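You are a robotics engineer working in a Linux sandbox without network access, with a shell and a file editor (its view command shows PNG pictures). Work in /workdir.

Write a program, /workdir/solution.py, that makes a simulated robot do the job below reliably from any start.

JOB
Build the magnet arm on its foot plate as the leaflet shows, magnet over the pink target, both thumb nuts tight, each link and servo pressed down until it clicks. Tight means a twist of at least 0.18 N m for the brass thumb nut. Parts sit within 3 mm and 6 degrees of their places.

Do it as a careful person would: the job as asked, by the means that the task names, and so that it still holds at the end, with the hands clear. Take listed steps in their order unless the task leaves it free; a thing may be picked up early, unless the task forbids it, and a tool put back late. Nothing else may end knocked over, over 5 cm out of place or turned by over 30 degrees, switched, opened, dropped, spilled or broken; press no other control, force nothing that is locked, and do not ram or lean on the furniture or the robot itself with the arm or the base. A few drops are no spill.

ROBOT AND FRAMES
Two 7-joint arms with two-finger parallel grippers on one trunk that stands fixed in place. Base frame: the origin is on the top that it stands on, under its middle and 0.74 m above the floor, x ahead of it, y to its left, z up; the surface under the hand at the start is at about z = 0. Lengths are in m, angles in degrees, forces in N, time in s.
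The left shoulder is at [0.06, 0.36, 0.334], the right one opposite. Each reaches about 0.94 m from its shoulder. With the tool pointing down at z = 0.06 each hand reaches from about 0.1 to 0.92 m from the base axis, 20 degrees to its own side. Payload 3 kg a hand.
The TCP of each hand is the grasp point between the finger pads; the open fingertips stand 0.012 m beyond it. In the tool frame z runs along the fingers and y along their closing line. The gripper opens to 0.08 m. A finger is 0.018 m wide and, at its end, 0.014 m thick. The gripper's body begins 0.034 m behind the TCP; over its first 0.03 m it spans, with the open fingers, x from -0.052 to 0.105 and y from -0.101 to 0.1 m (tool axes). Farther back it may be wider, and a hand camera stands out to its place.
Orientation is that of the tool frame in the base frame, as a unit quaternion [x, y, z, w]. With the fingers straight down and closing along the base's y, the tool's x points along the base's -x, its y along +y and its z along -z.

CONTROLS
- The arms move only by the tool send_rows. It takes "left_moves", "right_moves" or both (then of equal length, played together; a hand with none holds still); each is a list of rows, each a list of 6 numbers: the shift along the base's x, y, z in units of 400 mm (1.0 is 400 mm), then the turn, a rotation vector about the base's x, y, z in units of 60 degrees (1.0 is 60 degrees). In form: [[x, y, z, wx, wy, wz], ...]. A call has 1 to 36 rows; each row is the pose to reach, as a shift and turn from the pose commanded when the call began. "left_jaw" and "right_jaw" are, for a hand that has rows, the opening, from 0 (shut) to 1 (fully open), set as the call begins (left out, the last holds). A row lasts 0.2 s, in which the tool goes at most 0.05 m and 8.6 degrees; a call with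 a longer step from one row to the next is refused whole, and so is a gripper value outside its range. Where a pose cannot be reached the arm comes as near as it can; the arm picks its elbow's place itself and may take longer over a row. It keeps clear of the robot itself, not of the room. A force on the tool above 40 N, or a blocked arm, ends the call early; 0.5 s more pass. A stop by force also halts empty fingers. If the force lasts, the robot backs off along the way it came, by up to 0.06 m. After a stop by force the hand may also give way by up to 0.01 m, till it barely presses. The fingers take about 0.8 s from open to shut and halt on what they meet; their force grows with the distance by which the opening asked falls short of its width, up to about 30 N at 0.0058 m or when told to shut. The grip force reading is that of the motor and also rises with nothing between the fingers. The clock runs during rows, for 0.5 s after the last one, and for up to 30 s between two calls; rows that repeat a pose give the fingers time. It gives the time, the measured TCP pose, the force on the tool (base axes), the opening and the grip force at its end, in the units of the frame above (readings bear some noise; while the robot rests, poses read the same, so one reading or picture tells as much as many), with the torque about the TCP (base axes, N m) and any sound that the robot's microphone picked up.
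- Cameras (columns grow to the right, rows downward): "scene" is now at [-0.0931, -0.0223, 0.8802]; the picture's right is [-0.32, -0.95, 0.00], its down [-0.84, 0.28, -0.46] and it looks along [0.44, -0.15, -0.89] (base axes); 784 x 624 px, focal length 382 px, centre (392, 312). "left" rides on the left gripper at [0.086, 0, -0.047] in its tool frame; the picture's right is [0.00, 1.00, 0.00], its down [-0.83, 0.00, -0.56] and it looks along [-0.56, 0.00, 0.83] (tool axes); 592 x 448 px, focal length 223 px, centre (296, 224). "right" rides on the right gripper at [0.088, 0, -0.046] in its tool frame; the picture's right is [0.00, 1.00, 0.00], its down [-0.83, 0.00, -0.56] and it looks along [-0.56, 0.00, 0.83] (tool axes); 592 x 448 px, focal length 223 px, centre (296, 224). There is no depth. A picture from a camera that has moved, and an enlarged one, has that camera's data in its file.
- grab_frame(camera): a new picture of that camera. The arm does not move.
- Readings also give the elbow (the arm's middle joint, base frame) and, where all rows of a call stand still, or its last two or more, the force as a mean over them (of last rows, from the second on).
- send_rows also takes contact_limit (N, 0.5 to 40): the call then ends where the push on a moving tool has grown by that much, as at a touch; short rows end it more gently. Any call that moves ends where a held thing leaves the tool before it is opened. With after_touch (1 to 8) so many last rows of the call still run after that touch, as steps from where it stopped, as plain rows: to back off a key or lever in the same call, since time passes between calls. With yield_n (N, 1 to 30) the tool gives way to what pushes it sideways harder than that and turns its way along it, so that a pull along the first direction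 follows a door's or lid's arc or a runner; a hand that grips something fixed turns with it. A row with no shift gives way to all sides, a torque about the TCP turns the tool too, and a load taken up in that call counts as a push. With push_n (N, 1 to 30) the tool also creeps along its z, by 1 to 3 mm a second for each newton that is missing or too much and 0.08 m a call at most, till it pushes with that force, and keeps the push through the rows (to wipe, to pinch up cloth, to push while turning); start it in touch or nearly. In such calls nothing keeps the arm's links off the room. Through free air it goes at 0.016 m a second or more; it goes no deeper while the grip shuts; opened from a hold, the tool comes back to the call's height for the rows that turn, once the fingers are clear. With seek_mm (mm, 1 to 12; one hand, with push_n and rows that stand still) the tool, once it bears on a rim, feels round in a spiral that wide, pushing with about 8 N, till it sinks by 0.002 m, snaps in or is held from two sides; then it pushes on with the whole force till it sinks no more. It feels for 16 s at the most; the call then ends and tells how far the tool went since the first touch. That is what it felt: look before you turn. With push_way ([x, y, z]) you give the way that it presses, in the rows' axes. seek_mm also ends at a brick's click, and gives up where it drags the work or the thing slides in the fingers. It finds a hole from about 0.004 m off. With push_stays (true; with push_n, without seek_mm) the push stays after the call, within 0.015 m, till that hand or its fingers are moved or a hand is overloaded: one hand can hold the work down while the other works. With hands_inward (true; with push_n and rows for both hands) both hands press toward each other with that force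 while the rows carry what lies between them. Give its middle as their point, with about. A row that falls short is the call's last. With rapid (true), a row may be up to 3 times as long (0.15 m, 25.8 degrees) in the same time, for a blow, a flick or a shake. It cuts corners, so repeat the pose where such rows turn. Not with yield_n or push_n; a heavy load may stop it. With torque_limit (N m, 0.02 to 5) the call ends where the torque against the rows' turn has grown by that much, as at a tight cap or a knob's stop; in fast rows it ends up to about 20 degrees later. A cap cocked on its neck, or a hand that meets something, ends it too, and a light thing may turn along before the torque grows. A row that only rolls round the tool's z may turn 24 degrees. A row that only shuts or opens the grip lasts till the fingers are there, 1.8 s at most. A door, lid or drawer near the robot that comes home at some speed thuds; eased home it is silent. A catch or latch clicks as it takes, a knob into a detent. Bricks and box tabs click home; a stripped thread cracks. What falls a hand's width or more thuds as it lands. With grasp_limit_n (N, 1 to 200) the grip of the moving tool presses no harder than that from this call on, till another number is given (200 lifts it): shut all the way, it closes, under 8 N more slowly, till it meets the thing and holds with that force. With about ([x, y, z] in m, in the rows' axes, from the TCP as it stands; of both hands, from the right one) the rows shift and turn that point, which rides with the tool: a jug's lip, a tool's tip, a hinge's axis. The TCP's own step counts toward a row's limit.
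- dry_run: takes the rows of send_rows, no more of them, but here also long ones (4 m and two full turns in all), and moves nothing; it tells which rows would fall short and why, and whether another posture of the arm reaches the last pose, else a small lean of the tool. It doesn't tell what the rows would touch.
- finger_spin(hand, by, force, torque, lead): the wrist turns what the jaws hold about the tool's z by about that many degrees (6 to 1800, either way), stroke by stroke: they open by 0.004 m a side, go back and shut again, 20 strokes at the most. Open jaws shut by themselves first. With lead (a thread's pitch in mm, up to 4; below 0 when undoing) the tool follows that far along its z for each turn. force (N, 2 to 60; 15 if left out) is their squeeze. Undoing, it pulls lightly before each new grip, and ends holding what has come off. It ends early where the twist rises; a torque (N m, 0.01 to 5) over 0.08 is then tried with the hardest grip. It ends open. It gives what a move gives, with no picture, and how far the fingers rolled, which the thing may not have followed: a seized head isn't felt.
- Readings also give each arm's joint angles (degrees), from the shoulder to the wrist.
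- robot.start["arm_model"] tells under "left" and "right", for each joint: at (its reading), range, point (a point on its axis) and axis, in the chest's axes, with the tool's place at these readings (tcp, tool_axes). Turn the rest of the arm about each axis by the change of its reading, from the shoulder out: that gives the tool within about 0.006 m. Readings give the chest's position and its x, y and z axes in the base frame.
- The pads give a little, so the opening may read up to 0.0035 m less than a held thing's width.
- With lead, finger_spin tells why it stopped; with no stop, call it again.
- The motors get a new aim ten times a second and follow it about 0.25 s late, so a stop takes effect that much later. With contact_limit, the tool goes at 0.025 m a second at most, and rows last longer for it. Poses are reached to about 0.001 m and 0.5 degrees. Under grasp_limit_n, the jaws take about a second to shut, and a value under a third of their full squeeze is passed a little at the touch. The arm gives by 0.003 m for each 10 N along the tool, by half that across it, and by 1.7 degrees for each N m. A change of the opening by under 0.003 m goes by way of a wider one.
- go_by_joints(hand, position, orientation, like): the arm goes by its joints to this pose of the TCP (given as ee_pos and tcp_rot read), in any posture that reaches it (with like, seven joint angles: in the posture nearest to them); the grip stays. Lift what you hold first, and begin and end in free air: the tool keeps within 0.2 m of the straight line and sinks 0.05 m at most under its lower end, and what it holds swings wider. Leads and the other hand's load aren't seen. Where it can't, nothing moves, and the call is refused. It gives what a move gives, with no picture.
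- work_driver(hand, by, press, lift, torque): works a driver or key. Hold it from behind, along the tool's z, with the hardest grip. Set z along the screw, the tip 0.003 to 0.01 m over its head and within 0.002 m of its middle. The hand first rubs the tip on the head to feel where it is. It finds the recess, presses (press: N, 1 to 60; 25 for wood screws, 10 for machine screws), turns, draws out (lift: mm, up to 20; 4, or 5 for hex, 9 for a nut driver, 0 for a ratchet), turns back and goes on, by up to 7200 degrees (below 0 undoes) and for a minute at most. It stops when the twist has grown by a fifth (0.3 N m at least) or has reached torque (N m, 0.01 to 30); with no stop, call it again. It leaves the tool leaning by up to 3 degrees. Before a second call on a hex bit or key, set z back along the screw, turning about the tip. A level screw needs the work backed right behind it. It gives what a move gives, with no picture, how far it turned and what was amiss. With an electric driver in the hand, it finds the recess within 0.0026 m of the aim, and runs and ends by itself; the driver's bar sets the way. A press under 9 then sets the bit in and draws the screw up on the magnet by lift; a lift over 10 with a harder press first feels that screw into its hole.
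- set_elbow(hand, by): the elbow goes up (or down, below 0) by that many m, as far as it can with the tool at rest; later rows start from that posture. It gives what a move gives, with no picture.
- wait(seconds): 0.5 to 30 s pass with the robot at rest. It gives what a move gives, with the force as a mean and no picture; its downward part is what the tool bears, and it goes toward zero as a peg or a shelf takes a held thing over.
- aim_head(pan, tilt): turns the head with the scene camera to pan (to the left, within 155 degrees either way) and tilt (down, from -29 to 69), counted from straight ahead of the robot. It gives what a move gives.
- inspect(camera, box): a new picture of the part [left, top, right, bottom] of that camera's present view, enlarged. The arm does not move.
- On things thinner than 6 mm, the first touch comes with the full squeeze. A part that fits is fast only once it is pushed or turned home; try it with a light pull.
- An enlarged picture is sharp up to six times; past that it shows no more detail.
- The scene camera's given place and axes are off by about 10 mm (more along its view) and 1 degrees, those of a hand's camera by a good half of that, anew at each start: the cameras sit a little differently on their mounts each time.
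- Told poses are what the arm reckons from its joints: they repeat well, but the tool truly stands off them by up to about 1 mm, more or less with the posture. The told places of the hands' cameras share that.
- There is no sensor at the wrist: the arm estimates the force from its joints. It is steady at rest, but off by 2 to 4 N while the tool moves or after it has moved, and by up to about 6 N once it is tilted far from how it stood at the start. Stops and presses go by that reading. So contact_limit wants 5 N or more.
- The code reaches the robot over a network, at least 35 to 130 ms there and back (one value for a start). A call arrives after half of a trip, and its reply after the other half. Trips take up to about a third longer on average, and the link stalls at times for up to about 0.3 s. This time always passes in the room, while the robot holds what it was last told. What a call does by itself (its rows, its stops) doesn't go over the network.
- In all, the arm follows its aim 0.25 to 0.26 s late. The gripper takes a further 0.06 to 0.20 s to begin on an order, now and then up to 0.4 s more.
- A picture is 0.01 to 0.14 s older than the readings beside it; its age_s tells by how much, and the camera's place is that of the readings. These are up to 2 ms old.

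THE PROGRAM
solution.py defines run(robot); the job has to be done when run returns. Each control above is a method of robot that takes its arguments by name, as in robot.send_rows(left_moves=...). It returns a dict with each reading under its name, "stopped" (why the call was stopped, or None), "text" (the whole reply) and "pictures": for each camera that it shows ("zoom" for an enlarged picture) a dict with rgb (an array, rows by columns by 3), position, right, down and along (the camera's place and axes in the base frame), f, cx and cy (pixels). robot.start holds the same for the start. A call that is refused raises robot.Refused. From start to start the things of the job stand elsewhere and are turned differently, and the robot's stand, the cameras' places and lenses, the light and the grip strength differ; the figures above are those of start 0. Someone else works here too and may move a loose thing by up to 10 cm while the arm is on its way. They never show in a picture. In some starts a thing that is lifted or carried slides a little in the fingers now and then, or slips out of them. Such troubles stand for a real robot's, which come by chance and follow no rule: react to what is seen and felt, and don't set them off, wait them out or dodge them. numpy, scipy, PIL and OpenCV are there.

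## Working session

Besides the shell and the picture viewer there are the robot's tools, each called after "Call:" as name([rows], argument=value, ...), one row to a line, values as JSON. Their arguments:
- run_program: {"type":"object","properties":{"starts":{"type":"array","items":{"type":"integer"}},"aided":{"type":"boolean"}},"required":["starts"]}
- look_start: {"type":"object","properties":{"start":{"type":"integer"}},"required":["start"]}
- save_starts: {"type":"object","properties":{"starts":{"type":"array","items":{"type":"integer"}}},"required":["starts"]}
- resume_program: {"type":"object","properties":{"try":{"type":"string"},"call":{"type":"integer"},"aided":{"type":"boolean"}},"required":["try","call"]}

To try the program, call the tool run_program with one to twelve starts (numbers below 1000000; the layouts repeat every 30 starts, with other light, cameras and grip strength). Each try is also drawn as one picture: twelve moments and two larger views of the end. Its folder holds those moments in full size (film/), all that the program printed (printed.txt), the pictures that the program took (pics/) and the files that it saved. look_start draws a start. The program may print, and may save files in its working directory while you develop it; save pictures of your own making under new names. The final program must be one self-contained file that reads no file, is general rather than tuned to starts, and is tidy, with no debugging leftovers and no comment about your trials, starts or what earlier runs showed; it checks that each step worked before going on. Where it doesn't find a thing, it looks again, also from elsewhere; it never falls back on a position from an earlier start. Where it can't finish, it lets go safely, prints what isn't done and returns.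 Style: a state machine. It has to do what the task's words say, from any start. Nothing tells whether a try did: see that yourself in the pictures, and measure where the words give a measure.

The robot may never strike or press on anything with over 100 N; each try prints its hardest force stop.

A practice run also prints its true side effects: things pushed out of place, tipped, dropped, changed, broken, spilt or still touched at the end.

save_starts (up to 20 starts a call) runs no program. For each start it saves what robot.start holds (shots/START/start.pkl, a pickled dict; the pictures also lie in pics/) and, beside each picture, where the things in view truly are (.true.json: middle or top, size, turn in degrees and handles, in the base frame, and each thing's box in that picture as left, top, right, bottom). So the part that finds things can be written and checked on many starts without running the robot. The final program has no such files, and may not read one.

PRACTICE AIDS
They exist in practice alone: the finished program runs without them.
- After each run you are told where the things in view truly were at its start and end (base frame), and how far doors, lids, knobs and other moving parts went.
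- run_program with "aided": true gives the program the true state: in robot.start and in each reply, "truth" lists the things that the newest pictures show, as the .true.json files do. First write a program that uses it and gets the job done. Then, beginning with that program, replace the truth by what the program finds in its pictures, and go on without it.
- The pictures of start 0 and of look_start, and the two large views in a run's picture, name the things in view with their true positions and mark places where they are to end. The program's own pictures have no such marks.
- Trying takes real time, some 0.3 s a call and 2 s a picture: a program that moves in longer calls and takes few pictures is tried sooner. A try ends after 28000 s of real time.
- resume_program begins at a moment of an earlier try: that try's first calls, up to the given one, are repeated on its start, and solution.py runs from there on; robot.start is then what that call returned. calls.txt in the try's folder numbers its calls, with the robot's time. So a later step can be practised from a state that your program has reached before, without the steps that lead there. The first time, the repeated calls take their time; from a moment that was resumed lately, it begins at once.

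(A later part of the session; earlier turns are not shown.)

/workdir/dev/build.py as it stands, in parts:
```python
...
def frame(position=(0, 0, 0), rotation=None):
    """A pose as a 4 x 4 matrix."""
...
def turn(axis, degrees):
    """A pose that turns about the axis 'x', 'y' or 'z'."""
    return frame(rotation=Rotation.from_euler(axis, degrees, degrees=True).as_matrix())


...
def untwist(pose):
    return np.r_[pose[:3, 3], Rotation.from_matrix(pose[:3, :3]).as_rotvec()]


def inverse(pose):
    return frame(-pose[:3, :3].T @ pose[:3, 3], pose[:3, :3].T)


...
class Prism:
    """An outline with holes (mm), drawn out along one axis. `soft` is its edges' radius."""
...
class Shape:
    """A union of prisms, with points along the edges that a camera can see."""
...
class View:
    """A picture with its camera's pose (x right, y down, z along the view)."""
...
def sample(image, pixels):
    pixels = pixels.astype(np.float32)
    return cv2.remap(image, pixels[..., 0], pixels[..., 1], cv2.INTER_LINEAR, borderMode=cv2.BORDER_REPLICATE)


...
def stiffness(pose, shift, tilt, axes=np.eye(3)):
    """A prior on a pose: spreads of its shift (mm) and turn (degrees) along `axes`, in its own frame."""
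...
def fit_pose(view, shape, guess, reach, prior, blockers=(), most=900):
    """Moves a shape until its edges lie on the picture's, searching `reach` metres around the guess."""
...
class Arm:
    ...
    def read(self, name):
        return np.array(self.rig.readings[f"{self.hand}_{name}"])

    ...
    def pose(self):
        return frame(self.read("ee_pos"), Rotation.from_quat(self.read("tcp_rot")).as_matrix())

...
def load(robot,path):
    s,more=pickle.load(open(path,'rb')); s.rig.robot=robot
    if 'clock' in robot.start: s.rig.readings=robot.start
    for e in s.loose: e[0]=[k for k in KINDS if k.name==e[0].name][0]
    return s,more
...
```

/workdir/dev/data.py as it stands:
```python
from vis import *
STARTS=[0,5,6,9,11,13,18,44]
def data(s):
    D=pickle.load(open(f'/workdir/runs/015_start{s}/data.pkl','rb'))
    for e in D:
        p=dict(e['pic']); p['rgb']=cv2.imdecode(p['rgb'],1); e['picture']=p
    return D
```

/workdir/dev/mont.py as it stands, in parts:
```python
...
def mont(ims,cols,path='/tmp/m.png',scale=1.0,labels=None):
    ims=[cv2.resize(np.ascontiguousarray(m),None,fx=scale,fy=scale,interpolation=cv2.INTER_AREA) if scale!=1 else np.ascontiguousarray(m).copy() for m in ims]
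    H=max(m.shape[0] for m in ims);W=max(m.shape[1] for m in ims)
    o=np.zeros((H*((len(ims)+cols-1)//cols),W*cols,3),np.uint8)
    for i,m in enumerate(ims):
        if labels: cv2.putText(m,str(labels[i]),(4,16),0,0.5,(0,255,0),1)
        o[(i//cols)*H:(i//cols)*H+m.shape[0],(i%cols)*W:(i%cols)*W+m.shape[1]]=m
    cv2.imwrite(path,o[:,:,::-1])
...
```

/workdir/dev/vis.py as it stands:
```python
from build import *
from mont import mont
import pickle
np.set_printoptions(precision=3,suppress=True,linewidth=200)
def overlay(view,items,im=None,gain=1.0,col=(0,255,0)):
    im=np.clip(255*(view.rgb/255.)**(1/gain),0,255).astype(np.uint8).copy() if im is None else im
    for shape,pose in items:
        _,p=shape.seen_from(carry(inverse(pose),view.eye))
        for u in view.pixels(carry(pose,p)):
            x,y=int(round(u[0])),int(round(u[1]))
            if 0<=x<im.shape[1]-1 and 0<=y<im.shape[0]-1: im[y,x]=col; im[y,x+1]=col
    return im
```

View /tmp/m.png

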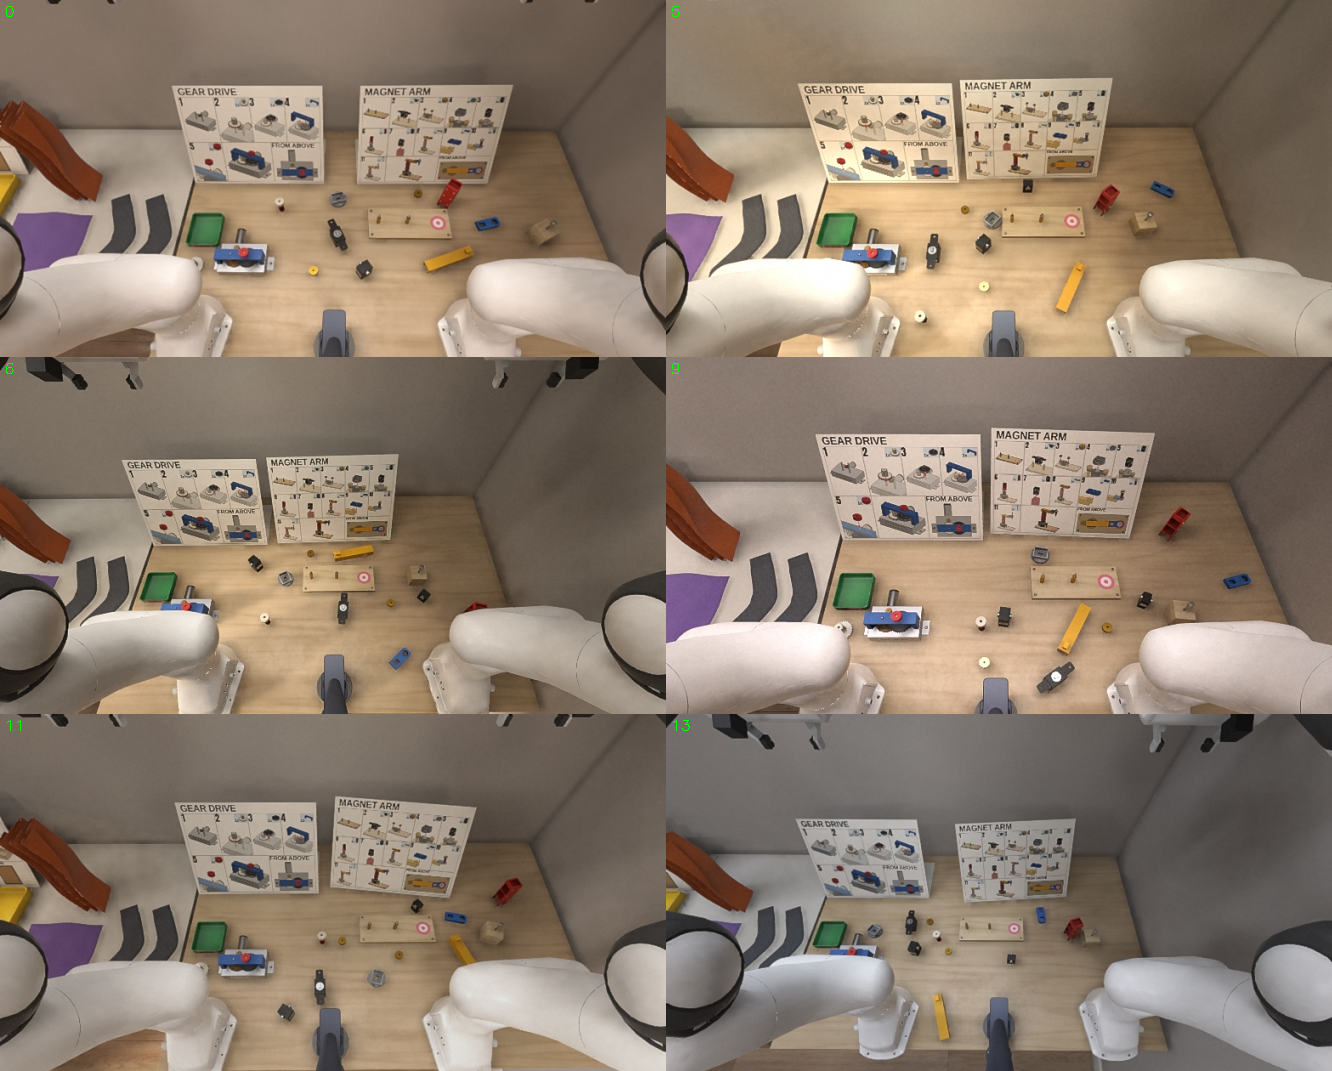

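```bash
cd /workdir/dev; python3 - <<'E'
from data import *
DD={s:data(s) for s in (5,6,9,13)}
mont([DD[s][i]['picture']['rgb'] for s in (5,6,13) for i in (5,12,11)],3,scale=.8)
mont([DD[s][i]['picture']['rgb'] for s in (5,13) for i in (9,10)],2,'/tmp/n.png')
E
```

```text
(no output)
```

View /tmp/m.png

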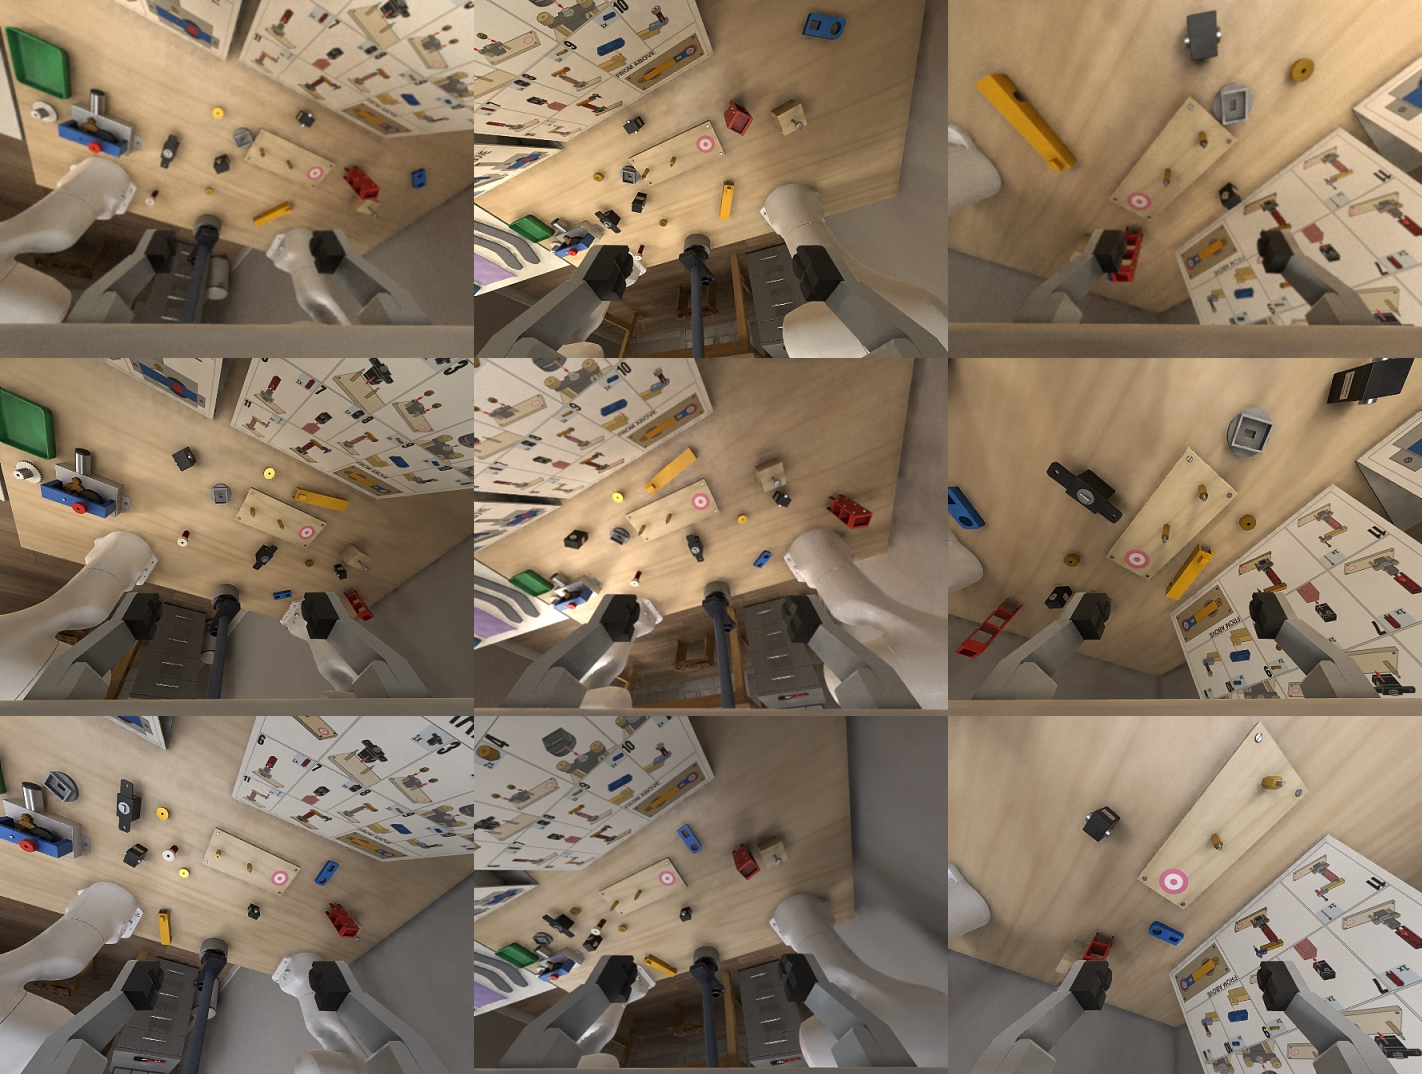

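View /tmp/n.png

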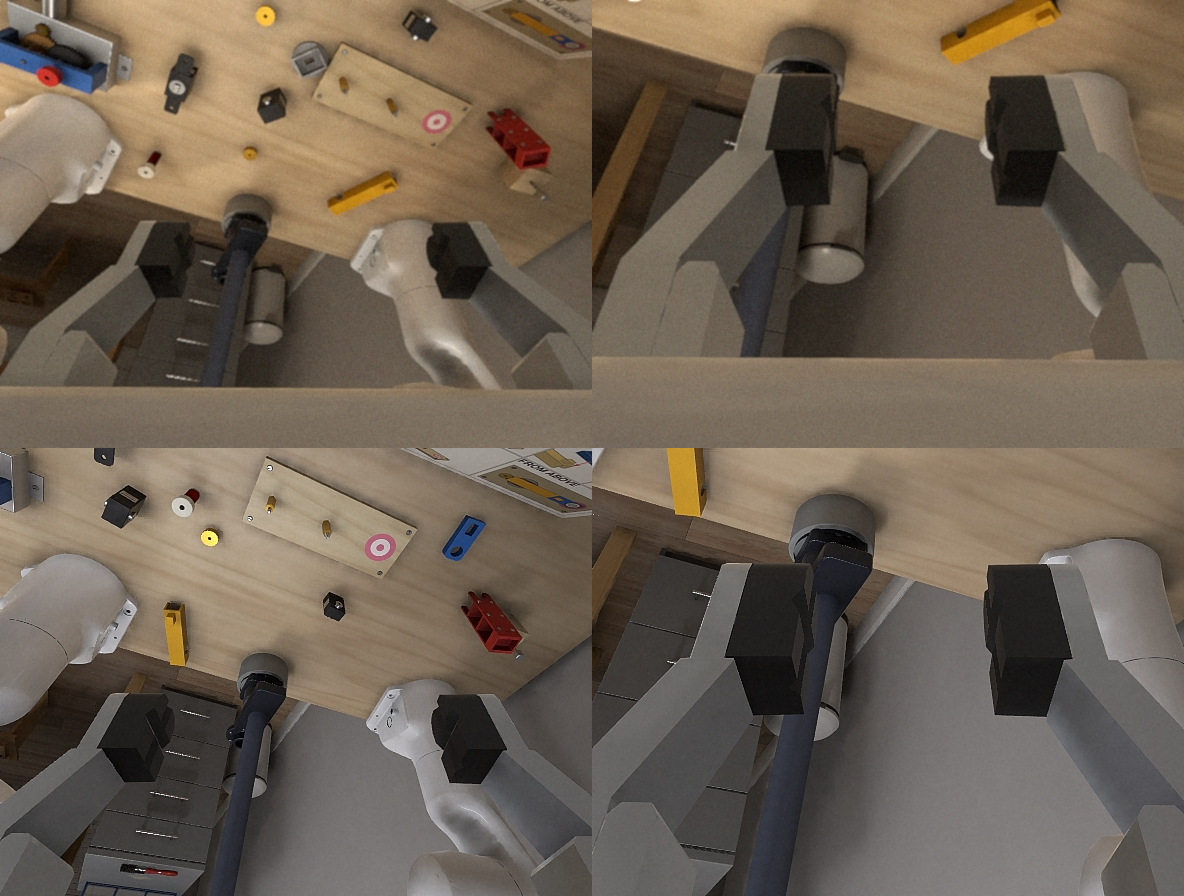

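```bash
cd /workdir/dev; cat > t8.py <<'E'
from data import *
D=data(13)
# rotation from plate (level), for left camera
e=D[11]; v=View(e['picture'])
def platefit(v,y0):
    return max((fit_pose(v,PLATE,frame([.355,y,0])@turn('z',-90),.02,stiffness(np.eye(4),(20,20,20),(2,2,2))) for y in y0),key=lambda F:F.score)
F=platefit(v,np.arange(-.2,.12,.03)); print(F.score,F.pose)
Rw=Rotation.align_vectors([[0,0,1]],[F.pose[:3,2]])[0].as_matrix()
C=frame(rotation=v.told[:3,:3].T@Rw@v.told[:3,:3]); print(np.degrees(untwist(C)[3:]))
e=D[10]; v=View(e['picture'],C); cam=inverse(e['tool'])@v.pose; print(cam,e['width'],v.f)
def ray(u): return cam[:3,:3]@np.r_[(np.array(u)-[592,448]-v.centre)/v.f,1]
# anchor: tip-inner corners
A=[];b=[]
e9=D[9]; v9=View(e9['picture'],C)
def res(t):
    out=[]
    for u,y in (((813,565),-1),((988,565),1)):
        p=np.array([.009,y*e['width']/2,.012]); l=(p-cam[:3,3]-t)@cam[:3,:3]; out+=list(v.centre+v.f*l[:2]/l[2]-(np.array(u)-[592,448]))
    return out
t=least_squares(res,np.zeros(3),x_scale=.001).x; print(t*1000,res(t))
o=cam[:3,3]+t
for u in ((752,564),(726,657),(803,658),(724,563),(690,660),(672,662),(592,790),(1050,565),(1072,657),(993,657),(1077,565),(1113,660),(1128,662)):
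    r=ray(u); print(u,(o+r*(.009-o[0])/r[0])*1000)
for u in ((752,714),(803,715),(995,715),(1047,716)):
    r=ray(u); print(u,(o+r*(-.009-o[0])/r[0])*1000)
# rectify onto x=9
g=np.arange(-50,50,.08)*MM; z=np.arange(16,-36,-.08)*MM; Y,Z=np.meshgrid(g,z)
l=(np.stack([np.full_like(Y,.009),Y,Z],-1)-o)@cam[:3,:3]; im=sample(v.rgb,v.centre+v.f*l[...,:2]/l[...,2:])
im=np.clip(255*(im/255.)**.6,0,255).astype(np.uint8)
for k in range(-50,50,10): im[:,int((k+50)/.08)]=(0,255,0)
for k in range(10,-36,-10): im[int((16-k)/.08)]=(0,255,0)
mont([im],1)
E
python3 t8.py
```

```text
0.7311982302731408 [[ 0.006  1.    -0.004  0.356]
 [-1.     0.006  0.002  0.079]
 [ 0.002  0.004  1.     0.001]
 [ 0.     0.     0.     1.   ]]
[ 0.247 -0.083 -0.056]
[[ 0.    -0.828 -0.56   0.086]
 [ 1.     0.001 -0.001  0.001]
 [ 0.001 -0.56   0.828 -0.047]
 [ 0.     0.     0.     1.   ]] 0.0304 539.9
[ 4.697 -1.055  1.009] [np.float64(0.00015385632781317327), np.float64(-0.1160364065717232), np.float64(-0.00015380922718577494), np.float64(0.11600093062857297)]
(752, 564) [  9.    -25.838  12.161]
(726, 657) [  9.    -26.007  -3.892]
(803, 658) [  9.    -14.483  -4.023]
(724, 563) [  9.    -30.765  12.355]
(690, 660) [  9.    -31.24   -4.343]
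(672, 662) [  9.    -33.812  -4.639]
(592, 790) [  9.    -38.206 -20.301]
(1050, 565) [ 9.    25.975 12.04 ]
(1072, 657) [ 9.    25.683 -3.816]
(993, 657) [ 9.    13.879 -3.833]
(1077, 565) [ 9.    30.666 12.047]
(1113, 660) [ 9.    31.667 -4.25 ]
(1128, 662) [ 9.    33.797 -4.54 ]
(752, 714) [ -9.    -24.895  -4.004]
(803, 715) [ -9.    -16.309  -4.145]
(995, 715) [-9.    15.883 -4.098]
(1047, 716) [-9.    24.569 -4.239]
```

View /tmp/m.png

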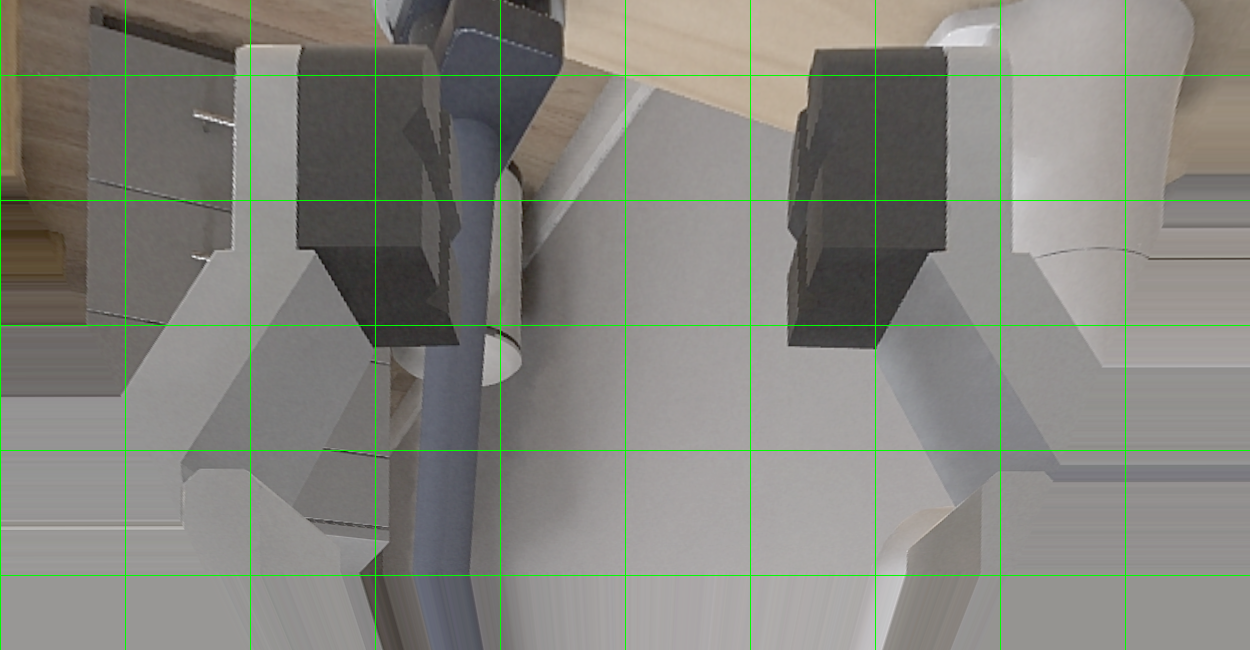

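```bash
cd /workdir/dev; cat > t8.py <<'E'
from data import *
import sys
def fingers(w,p):
    t,zb,g,inn=p; h=w/MM/2; P=[]
    for s in (-1,1):
        o=lambda pts:(np.array(pts,float)+[h,0])[::s]*[s,1]
        P+=[Prism('black',o([(inn,zb),(t,zb),(t,12),(inn,12)]),-9,9,'x'),Prism('grey',o([(t,zb),(g,zb),(g,12),(t,12)]),-9,9,'x')]
    return Shape(*P)
def platefit(v,G,reach=.02):
    return max((fit_pose(v,PLATE,g,reach,stiffness(np.eye(4),(20,20,20),(2,2,2))) for g in G),key=lambda F:F.score)
CAMS=[]
for s in STARTS:
    D=data(s); G=[frame([.355,y,0])@turn('z',-90) for y in np.arange(-.2,.12,.025)]
    for o in (5,12):
        v=View(D[o+6]['picture']); F=platefit(v,G); G=[F.pose]
        Rw=Rotation.align_vectors([[0,0,1]],[F.pose[:3,2]])[0].as_matrix()
        CAMS.append((s,o,frame(rotation=v.told[:3,:3].T@Rw@v.told[:3,:3]),F.pose,[D[o+k] for k in (4,5,6,3)]))
pickle.dump(CAMS,open('/tmp/cams.pkl','wb'))
E
python3 t8.py; cat > t9.py <<'E'
exec(open('t8.py').read().split('CAMS=[]')[0])
CAMS=pickle.load(open('/tmp/cams.pkl','rb'))
def cal(p,C,e,T0=None):
    v=View(e['picture'],C); S=fingers(e['width'],p); T=e['tool']
    G=[T@frame([x,y,z]) for x in(-.006,0,.006) for y in (-.004,.004) for z in (-.004,.004)] if T0 is None else [T@T0]
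    F=max((fit_pose(v,S,g,.003 if T0 is None else .0006,stiffness(T,(10,10,10),(.3,.01,.3),T[:3,:3])) for g in G),key=lambda F:F.score); return F,inverse(T)@F.pose
p=[10.8,-4,15.8,0.]
T0=[cal(p,C,E[1])[1] for s,o,C,P,E in CAMS]
def ev(p):
    R=[[cal(p,C,e,t) for e in E[:2]] for (s,o,C,P,E),t in zip(CAMS,T0)]
    d=np.array([(a[1][:3,3]-b[1][:3,3])*1000 for a,b in R]); print(p,np.mean([[a[0].score,b[0].score] for a,b in R],0),np.median(d,0),d.std(0)); return R
for q in ([10.8,-4,15.8,0],[10.4,-4,15.4,0],[10,-4,15,0],[10,-4,15,-.5],[10,-3.7,15,0],[10,-3.4,14.6,0],[9.6,-3.4,14.4,0],[9.2,-3.2,14,0]): R=ev(q)
pickle.dump(T0,open('/tmp/t0.pkl','wb'))
E
python3 t9.py
```

```text
[10.8, -4, 15.8, 0] [0.269 0.355] [ 1.157 -0.074 -0.381] [0.907 0.326 0.345]
[10.4, -4, 15.4, 0] [0.254 0.354] [-0.255 -0.027  0.188] [0.921 0.293 0.377]
[10, -4, 15, 0] [0.247 0.357] [-1.297 -0.118  0.606] [1.018 0.375 0.647]
[10, -4, 15, -0.5] [0.232 0.328] [-0.417  0.07  -0.291] [1.794 0.461 1.028]
[10, -3.7, 15, 0] [0.233 0.367] [-1.619 -0.013  0.521] [1.239 0.558 0.93 ]
[10, -3.4, 14.6, 0] [0.208 0.293] [-1.184 -0.061  0.082] [1.528 0.326 0.996]
[9.6, -3.4, 14.4, 0] [0.176 0.276] [ 0.025 -0.032  0.112] [1.167 0.348 0.518]
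[9.2, -3.2, 14, 0] [0.174 0.282] [-1.573 -0.291  0.824] [1.179 0.406 0.828]
```

```bash
cd /workdir && ls && wc -l src/* dev/*.py && cat src/a_geometry.py src/b_kinematics.py src/c_shapes.py
```

```text
dev
pics
runs
shots
solution.py
src
start0
    76 src/a_geometry.py
    85 src/b_kinematics.py
   171 src/c_shapes.py
   137 src/d_parts.py
   142 src/e_fitting.py
   111 src/f_rig.py
   155 src/g_planner.py
    73 dev/ba.py
   991 dev/build.py
   607 dev/core.py
     7 dev/data.py
    25 dev/e1.py
    28 dev/e2.py
    19 dev/e3.py
   114 dev/e4.py
    33 dev/e4a.py
    32 dev/e5.py
   161 dev/kin.py
     7 dev/lay.py
    34 dev/models.py
    12 dev/mont.py
    15 dev/show.py
    16 dev/t1.py
    14 dev/t2.py
    15 dev/t3.py
    15 dev/t4.py
    16 dev/t5.py
    12 dev/t6.py
    13 dev/t7.py
    18 dev/t8.py
    13 dev/t9.py
    12 dev/vis.py
    61 dev/xlib.py
    25 dev/xlib2.py
  3265 total
import math
from dataclasses import dataclass, field, replace

import cv2
import numpy as np
from scipy.optimize import least_squares
from scipy.spatial.transform import Rotation

MM = 0.001
UP = np.array([0.0, 0.0, 1.0])
HANDS = ("left", "right")


# ---------------------------------------------------------------- rigid motions

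def frame(position=(0, 0, 0), rotation=None):
    """A pose as a 4 x 4 matrix."""
    pose = np.eye(4)
    pose[:3, 3] = position
    if rotation is not None:
        pose[:3, :3] = rotation
    return pose


def turn(axis, degrees):
    """A pose that turns about the axis 'x', 'y' or 'z'."""
    return frame(rotation=Rotation.from_euler(axis, degrees, degrees=True).as_matrix())


def twist(six):
    """The pose for a shift and a rotation vector."""
    return frame(six[:3], Rotation.from_rotvec(six[3:]).as_matrix())


def untwist(pose):
    return np.r_[pose[:3, 3], Rotation.from_matrix(pose[:3, :3]).as_rotvec()]


def inverse(pose):
    return frame(-pose[:3, :3].T @ pose[:3, 3], pose[:3, :3].T)


def carry(pose, points):
    """Points given in the frame `pose`, in the frame around it."""
    return np.asarray(points, float) @ pose[:3, :3].T + pose[:3, 3]


def raised(pose, height):
    return frame(height * UP) @ pose


def heading(pose):
    """Direction of a pose's x axis on the table, in degrees."""
    return math.degrees(math.atan2(pose[1, 0], pose[0, 0]))


def gap(a, b):
    """Distance (m) and angle (degrees) between two poses."""
    six = untwist(inverse(a) @ b)
    return np.linalg.norm(six[:3]), math.degrees(np.linalg.norm(six[3:]))


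def unit(vectors):
    vectors = np.asarray(vectors, float)
    return vectors / np.maximum(np.linalg.norm(vectors, axis=-1, keepdims=True), 1e-12)


def dot(a, b):
    return np.sum(a * b, axis=-1)


def tool_down(position, yaw):
    """A tool pose with the fingers straight down and the camera's side toward `yaw`."""
    return frame(position) @ turn("z", yaw) @ turn("x", 180)


# ---------------------------------------------------------------- kinematics

def spin(axis, angles):
    """Rotation matrices about one axis, for an array of angles (radians)."""
    k = np.cross(np.eye(3), axis)
    angles = np.asarray(angles)[..., None, None]
    return np.eye(3) + np.sin(angles) * k + (1 - np.cos(angles)) * (k @ k)


def rotate(matrices, vectors):
    return (matrices @ vectors[..., None])[..., 0]


def angle_about(axis, a, b):
    """The turn about `axis` that takes direction a to direction b."""
    return np.arctan2(dot(np.cross(a, b), axis), dot(a, b) - dot(a, axis) * dot(b, axis))


def two_angles(first, second, a, b, branch):
    """Turns about two square axes with spin(first) spin(second) a = b; nan where none exist."""
    along_first, along_second = dot(b, first), dot(a, second)
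    with np.errstate(invalid="ignore"):
        across = branch * np.sqrt(dot(a, a) - along_first ** 2 - along_second ** 2)
    between = (along_first[..., None] * first + along_second[..., None] * second
               + across[..., None] * np.cross(first, second))
    return angle_about(first, between, b), angle_about(second, a, between)


class Kinematics:
    """One arm's joints, from the model that the robot reports. Angles are in degrees."""

    def __init__(self, model, chest):
        self.zero = np.array(model["at"])
        self.low, self.high = np.array(model["range"]).T
        self.point = carry(chest, model["point"])
        self.axis = unit(np.array(model["axis"]) @ chest[:3, :3].T)
        self.tool = chest @ frame(model["tcp"], np.array(model["tool_axes"]).T)
        self.shoulder = self.point[0]

    def forward(self, joints):
        """For postures (n x 7): the joints' places (n x 7 x 3) and the tool poses (n x 4 x 4)."""
        angles = np.radians(np.atleast_2d(joints) - self.zero)
        moved = np.tile(np.eye(4), (len(angles), 1, 1))
        places = []
        for k in range(7):
            places.append(moved[:, :3, :3] @ self.point[k] + moved[:, :3, 3])
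            step = np.tile(np.eye(4), (len(angles), 1, 1))
            step[:, :3, :3] = spin(self.axis[k], angles[:, k])
            step[:, :3, 3] = self.point[k] - step[:, :3, :3] @ self.point[k]
            moved = moved @ step
        return np.stack(places, 1), moved @ self.tool

    def postures(self, pose):
        """Postures within the joints' ranges that reach a pose, sampled along the last joint."""
        axis, shoulder, elbow, wrist = self.axis, self.shoulder, self.point[3], self.point[4]
        whole = pose @ inverse(self.tool)
        a7 = np.radians(np.arange(self.low[6] + 1, self.high[6], 2.0) - self.zero[6])
        back7 = spin(axis[6], -a7)
        reach = carry(whole, rotate(back7, wrist - self.point[6]) + self.point[6]) - shoulder
        upper, fore = shoulder - elbow, wrist - elbow
        cosine = (dot(upper, upper) + dot(fore, fore) - dot(reach, reach)) / (
            2 * np.linalg.norm(upper) * np.linalg.norm(fore))
        straight = angle_about(axis[3], fore, upper)
        with np.errstate(invalid="ignore"):
            a4 = straight - np.sign(straight) * np.arccos(cosine)
        turn4 = spin(axis[3], a4)
        before = rotate(turn4.transpose(0, 2, 1), upper) + elbow - wrist
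        unturned = whole[:3, :3] @ back7
        after = rotate(unturned.transpose(0, 2, 1), -reach)
        found = []
        for wrist_branch in (1, -1):
            a5, a6 = two_angles(axis[4], axis[5], after, before, wrist_branch)
            ball = unturned @ (turn4 @ spin(axis[4], a5) @ spin(axis[5], a6)).transpose(0, 2, 1)
            for shoulder_branch in (1, -1):
                third = np.broadcast_to(axis[2], reach.shape)
                a1, a2 = two_angles(axis[0], axis[1], third, ball @ axis[2], shoulder_branch)
                rest = (spin(axis[0], a1) @ spin(axis[1], a2)).transpose(0, 2, 1) @ ball
                a3 = angle_about(axis[2], axis[1], rest @ axis[1])
                found.append(np.stack([a1, a2, a3, a4, a5, a6, a7], 1))
        joints = np.degrees(np.concatenate(found)) + self.zero
        joints = joints[np.isfinite(joints).all(1)]
        joints = (joints - self.low) % 360 + self.low
        return joints[(joints < self.high).all(1)]


# ---------------------------------------------------------------- shapes

def ring(radius, x=0.0, y=0.0, sides=28, phase=0.0):
    angles = np.radians(phase) + np.arange(sides) * 2 * np.pi / sides
    return np.c_[x + radius * np.cos(angles), y + radius * np.sin(angles)]


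def arc(radius, x, y, first, last, steps=5):
    angles = np.radians(np.linspace(first, last, steps + 1))
    return np.c_[x + radius * np.cos(angles), y + radius * np.sin(angles)]


def span(x0, x1, y0, y1, corners=(0, 0, 0, 0)):
    """A rectangle; `corners` are radii, counter-clockwise from (x1, y1)."""
    pieces = []
    for k, (x, y, sx, sy) in enumerate(((x1, y1, 1, 1), (x0, y1, -1, 1), (x0, y0, -1, -1), (x1, y0, 1, -1))):
        r = corners[k]
        pieces.append(arc(r, x - sx * r, y - sy * r, 90 * k, 90 * k + 90) if r else [[x, y]])
    return np.concatenate(pieces).astype(float)


def oblong(length, width, x=0.0, radius=0):
    return span(x - length / 2, x + length / 2, -width / 2, width / 2, (radius,) * 4)


class Prism:
    """An outline with holes (mm), drawn out along one axis. `soft` is its edges' radius."""

    ORDER = {"z": [0, 1, 2], "y": [0, 2, 1], "x": [1, 2, 0]}

    def __init__(self, paint, outline, low, high, axis="z", holes=(), soft=0.0):
        self.paint, self.soft = paint, soft * MM
        self.low, self.high = sorted((low * MM, high * MM))
        self.axes = np.eye(3)[self.ORDER[axis]]
        self.loops = [np.asarray(outline) * MM] + [np.asarray(hole)[::-1] * MM for hole in holes]
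        self.a = np.concatenate(self.loops)
        self.b = np.concatenate([np.roll(loop, -1, 0) for loop in self.loops])
        self.before = np.concatenate([np.roll(loop, 1, 0) for loop in self.loops])

    def lift(self, flat, height):
        return np.c_[flat, np.full(len(flat), height)] @ self.axes

    def corners(self):
        return np.r_[self.lift(self.loops[0], self.low), self.lift(self.loops[0], self.high)]

    def covers(self, flat):
        x, y = flat[:, :1], flat[:, 1:2]
        (ax, ay), (bx, by) = self.a.T, self.b.T
        straddles = (ay > y) != (by > y)
        left = x < ax + (y - ay) * (bx - ax) / np.where(by == ay, 1.0, by - ay)
        return (straddles & left).sum(1) % 2 == 1

    def contains(self, points):
        local = points @ self.axes.T
        return (local[:, 2] > self.low) & (local[:, 2] < self.high) & self.covers(local)

    def hides(self, points, eye):
        """Which points are hidden from the eye by this prism."""
        start = points @ self.axes.T
        ray = self.axes @ eye - start
        with np.errstate(divide="ignore", invalid="ignore"):
            near = (np.r_[self.a.min(0), self.low] - start) / ray
            far = (np.r_[self.a.max(0), self.high] - start) / ray
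            enter, leave = np.minimum(near, far).max(1), np.maximum(near, far).min(1)
            hidden = (enter <= leave) & (leave > 0) & (enter < 1)
            start, ray, side = start[hidden], ray[hidden], self.b - self.a
            dx, dy = self.a[:, 0] - start[:, :1], self.a[:, 1] - start[:, 1:2]
            cross = ray[:, :1] * side[:, 1] - ray[:, 1:2] * side[:, 0]
            t = (dx * side[:, 1] - dy * side[:, 0]) / cross
            s = (dx * ray[:, 1:2] - dy * ray[:, :1]) / cross
            z = start[:, 2:] + t * ray[:, 2:]
            hit = ((t > 0) & (s >= 0) & (s <= 1) & (z > self.low) & (z < self.high)).any(1)
            for level in (self.low, self.high):
                t = (level - start[:, 2]) / ray[:, 2]
                hit |= (t > 0) & self.covers(start + t[:, None] * ray)
        hidden[hidden] = hit
        return hidden

    def edges(self):
        """Rows of: the two ends, the two faces' normals, edge radius, and whether the faces meet smoothly."""
        def outward(a, b):
            return self.lift(unit(b - a)[:, ::-1] * (1, -1), 0.0)

        side, previous = outward(self.a, self.b), outward(self.before, self.a)
        axis, none = np.tile(self.axes[2], (len(side), 1)), np.zeros(len(side))
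        smooth = dot(side, previous) > 0.88
        convex = dot(previous, self.lift(self.b - self.a, 0.0)) < 0
        rims = [np.c_[self.lift(self.a, level), self.lift(self.b, level), side, sign * axis, none + self.soft, none]
                for level, sign in ((self.low, -1), (self.high, 1))]
        uprights = np.c_[self.lift(self.a, self.low), self.lift(self.a, self.high), side, previous,
                         self.soft * (convex & ~smooth), smooth]
        return np.concatenate(rims + [uprights])

    def faces(self):
        """The side faces (n x 4 x 3) and the two ends, each a list of loops."""
        sides = np.stack([self.lift(self.a, self.low), self.lift(self.b, self.low),
                          self.lift(self.b, self.high), self.lift(self.a, self.high)], 1)
        return sides, [[self.lift(loop, level) for loop in self.loops] for level in (self.low, self.high)]


class Shape:
    """A union of prisms, with points along the edges that a camera can see."""

    STEP = 0.7 * MM

    def __init__(self, *prisms):
        self.prisms = prisms
        self.corners = np.concatenate([prism.corners() for prism in prisms])
        self.low, self.high = self.corners.min(0), self.corners.max(0)
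        self.middle = (self.low + self.high) / 2
        self.radius = np.linalg.norm(self.corners - self.middle, axis=1).max()
        table = np.concatenate([prism.edges() for prism in prisms])
        counts = np.maximum(1, np.round(np.linalg.norm(table[:, 3:6] - table[:, :3], axis=1) / self.STEP)).astype(int)
        self.edge = np.repeat(np.arange(len(table)), counts)
        self.share = np.concatenate([(np.arange(n) + 0.5) / n for n in counts])
        self.table = table
        self.keep(self.creases())
        cells = np.stack(np.meshgrid(*[np.arange(a + MM, b, 5 * MM) for a, b in zip(self.low, self.high)]), -1)
        cells = cells.reshape(-1, 3)
        self.cloud = np.r_[cells[self.paints_at(cells) != ""], self.points[::6]]

    def keep(self, chosen):
        self.edge, self.share = self.edge[chosen], self.share[chosen]
        rows = self.table[self.edge]
        self.points = rows[:, :3] + self.share[:, None] * (rows[:, 3:6] - rows[:, :3])
        self.tangents = unit(rows[:, 3:6] - rows[:, :3])
        self.first, self.second = rows[:, 6:9], rows[:, 9:12]
        self.soft, self.smooth = rows[:, 12], rows[:, 13] > 0

    def paints_at(self, points):
        paints = np.full(len(points), "", object)
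        for prism in self.prisms:
            paints[prism.contains(points)] = prism.paint
        return paints

    def creases(self):
        """Which edge points are neither buried nor on a flat seam between prisms of one paint."""
        self.keep(slice(None))
        across = np.where(self.smooth[:, None], np.cross(self.first, self.tangents), self.second)
        around = np.stack([self.paints_at(self.points + 0.04 * MM * (i * self.first + j * across))
                           for i in (1, -1) for j in (1, -1)], 1)
        solid = (around != "").sum(1)
        kinds = np.array([len(set(row) - {""}) for row in around])
        self.inset = solid > 1
        wanted = (solid < 4) & (self.smooth | (solid != 2) | (kinds > 1))
        self.table[self.edge[wanted & self.inset & ~self.smooth], 12] = 0.0
        return wanted

    def hides(self, points, eye):
        hidden = np.zeros(len(points), bool)
        for prism in self.prisms:
            hidden[~hidden] = prism.hides(points[~hidden], eye)
        return hidden

    def seen_from(self, eye, every=1):
        """The edge points visible from an eye (own frame): their numbers and places."""
        chosen = np.arange(0, len(self.points), every)
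        sight = unit(eye - self.points[chosen])
        one, two = dot(sight, self.first[chosen]), dot(sight, self.second[chosen])
        outline = one * two < 0
        wanted = outline | (~self.smooth[chosen] & (np.minimum(one, two) > 0))
        chosen, sight, outline = chosen[wanted], sight[wanted], outline[wanted]
        bisector = self.first[chosen] + self.second[chosen]
        clear = ~self.hides(self.points[chosen] + 0.25 * MM * sight + 0.01 * MM * bisector, eye)
        sideways = unit(np.cross(sight, self.tangents[chosen]))
        sideways *= np.sign(dot(sideways, bisector))[:, None]
        bulge = np.where(outline[:, None], sideways, unit(bisector))
        points = self.points[chosen] + self.soft[chosen, None] * (bulge - bisector)
        return chosen[clear], points[clear]
```

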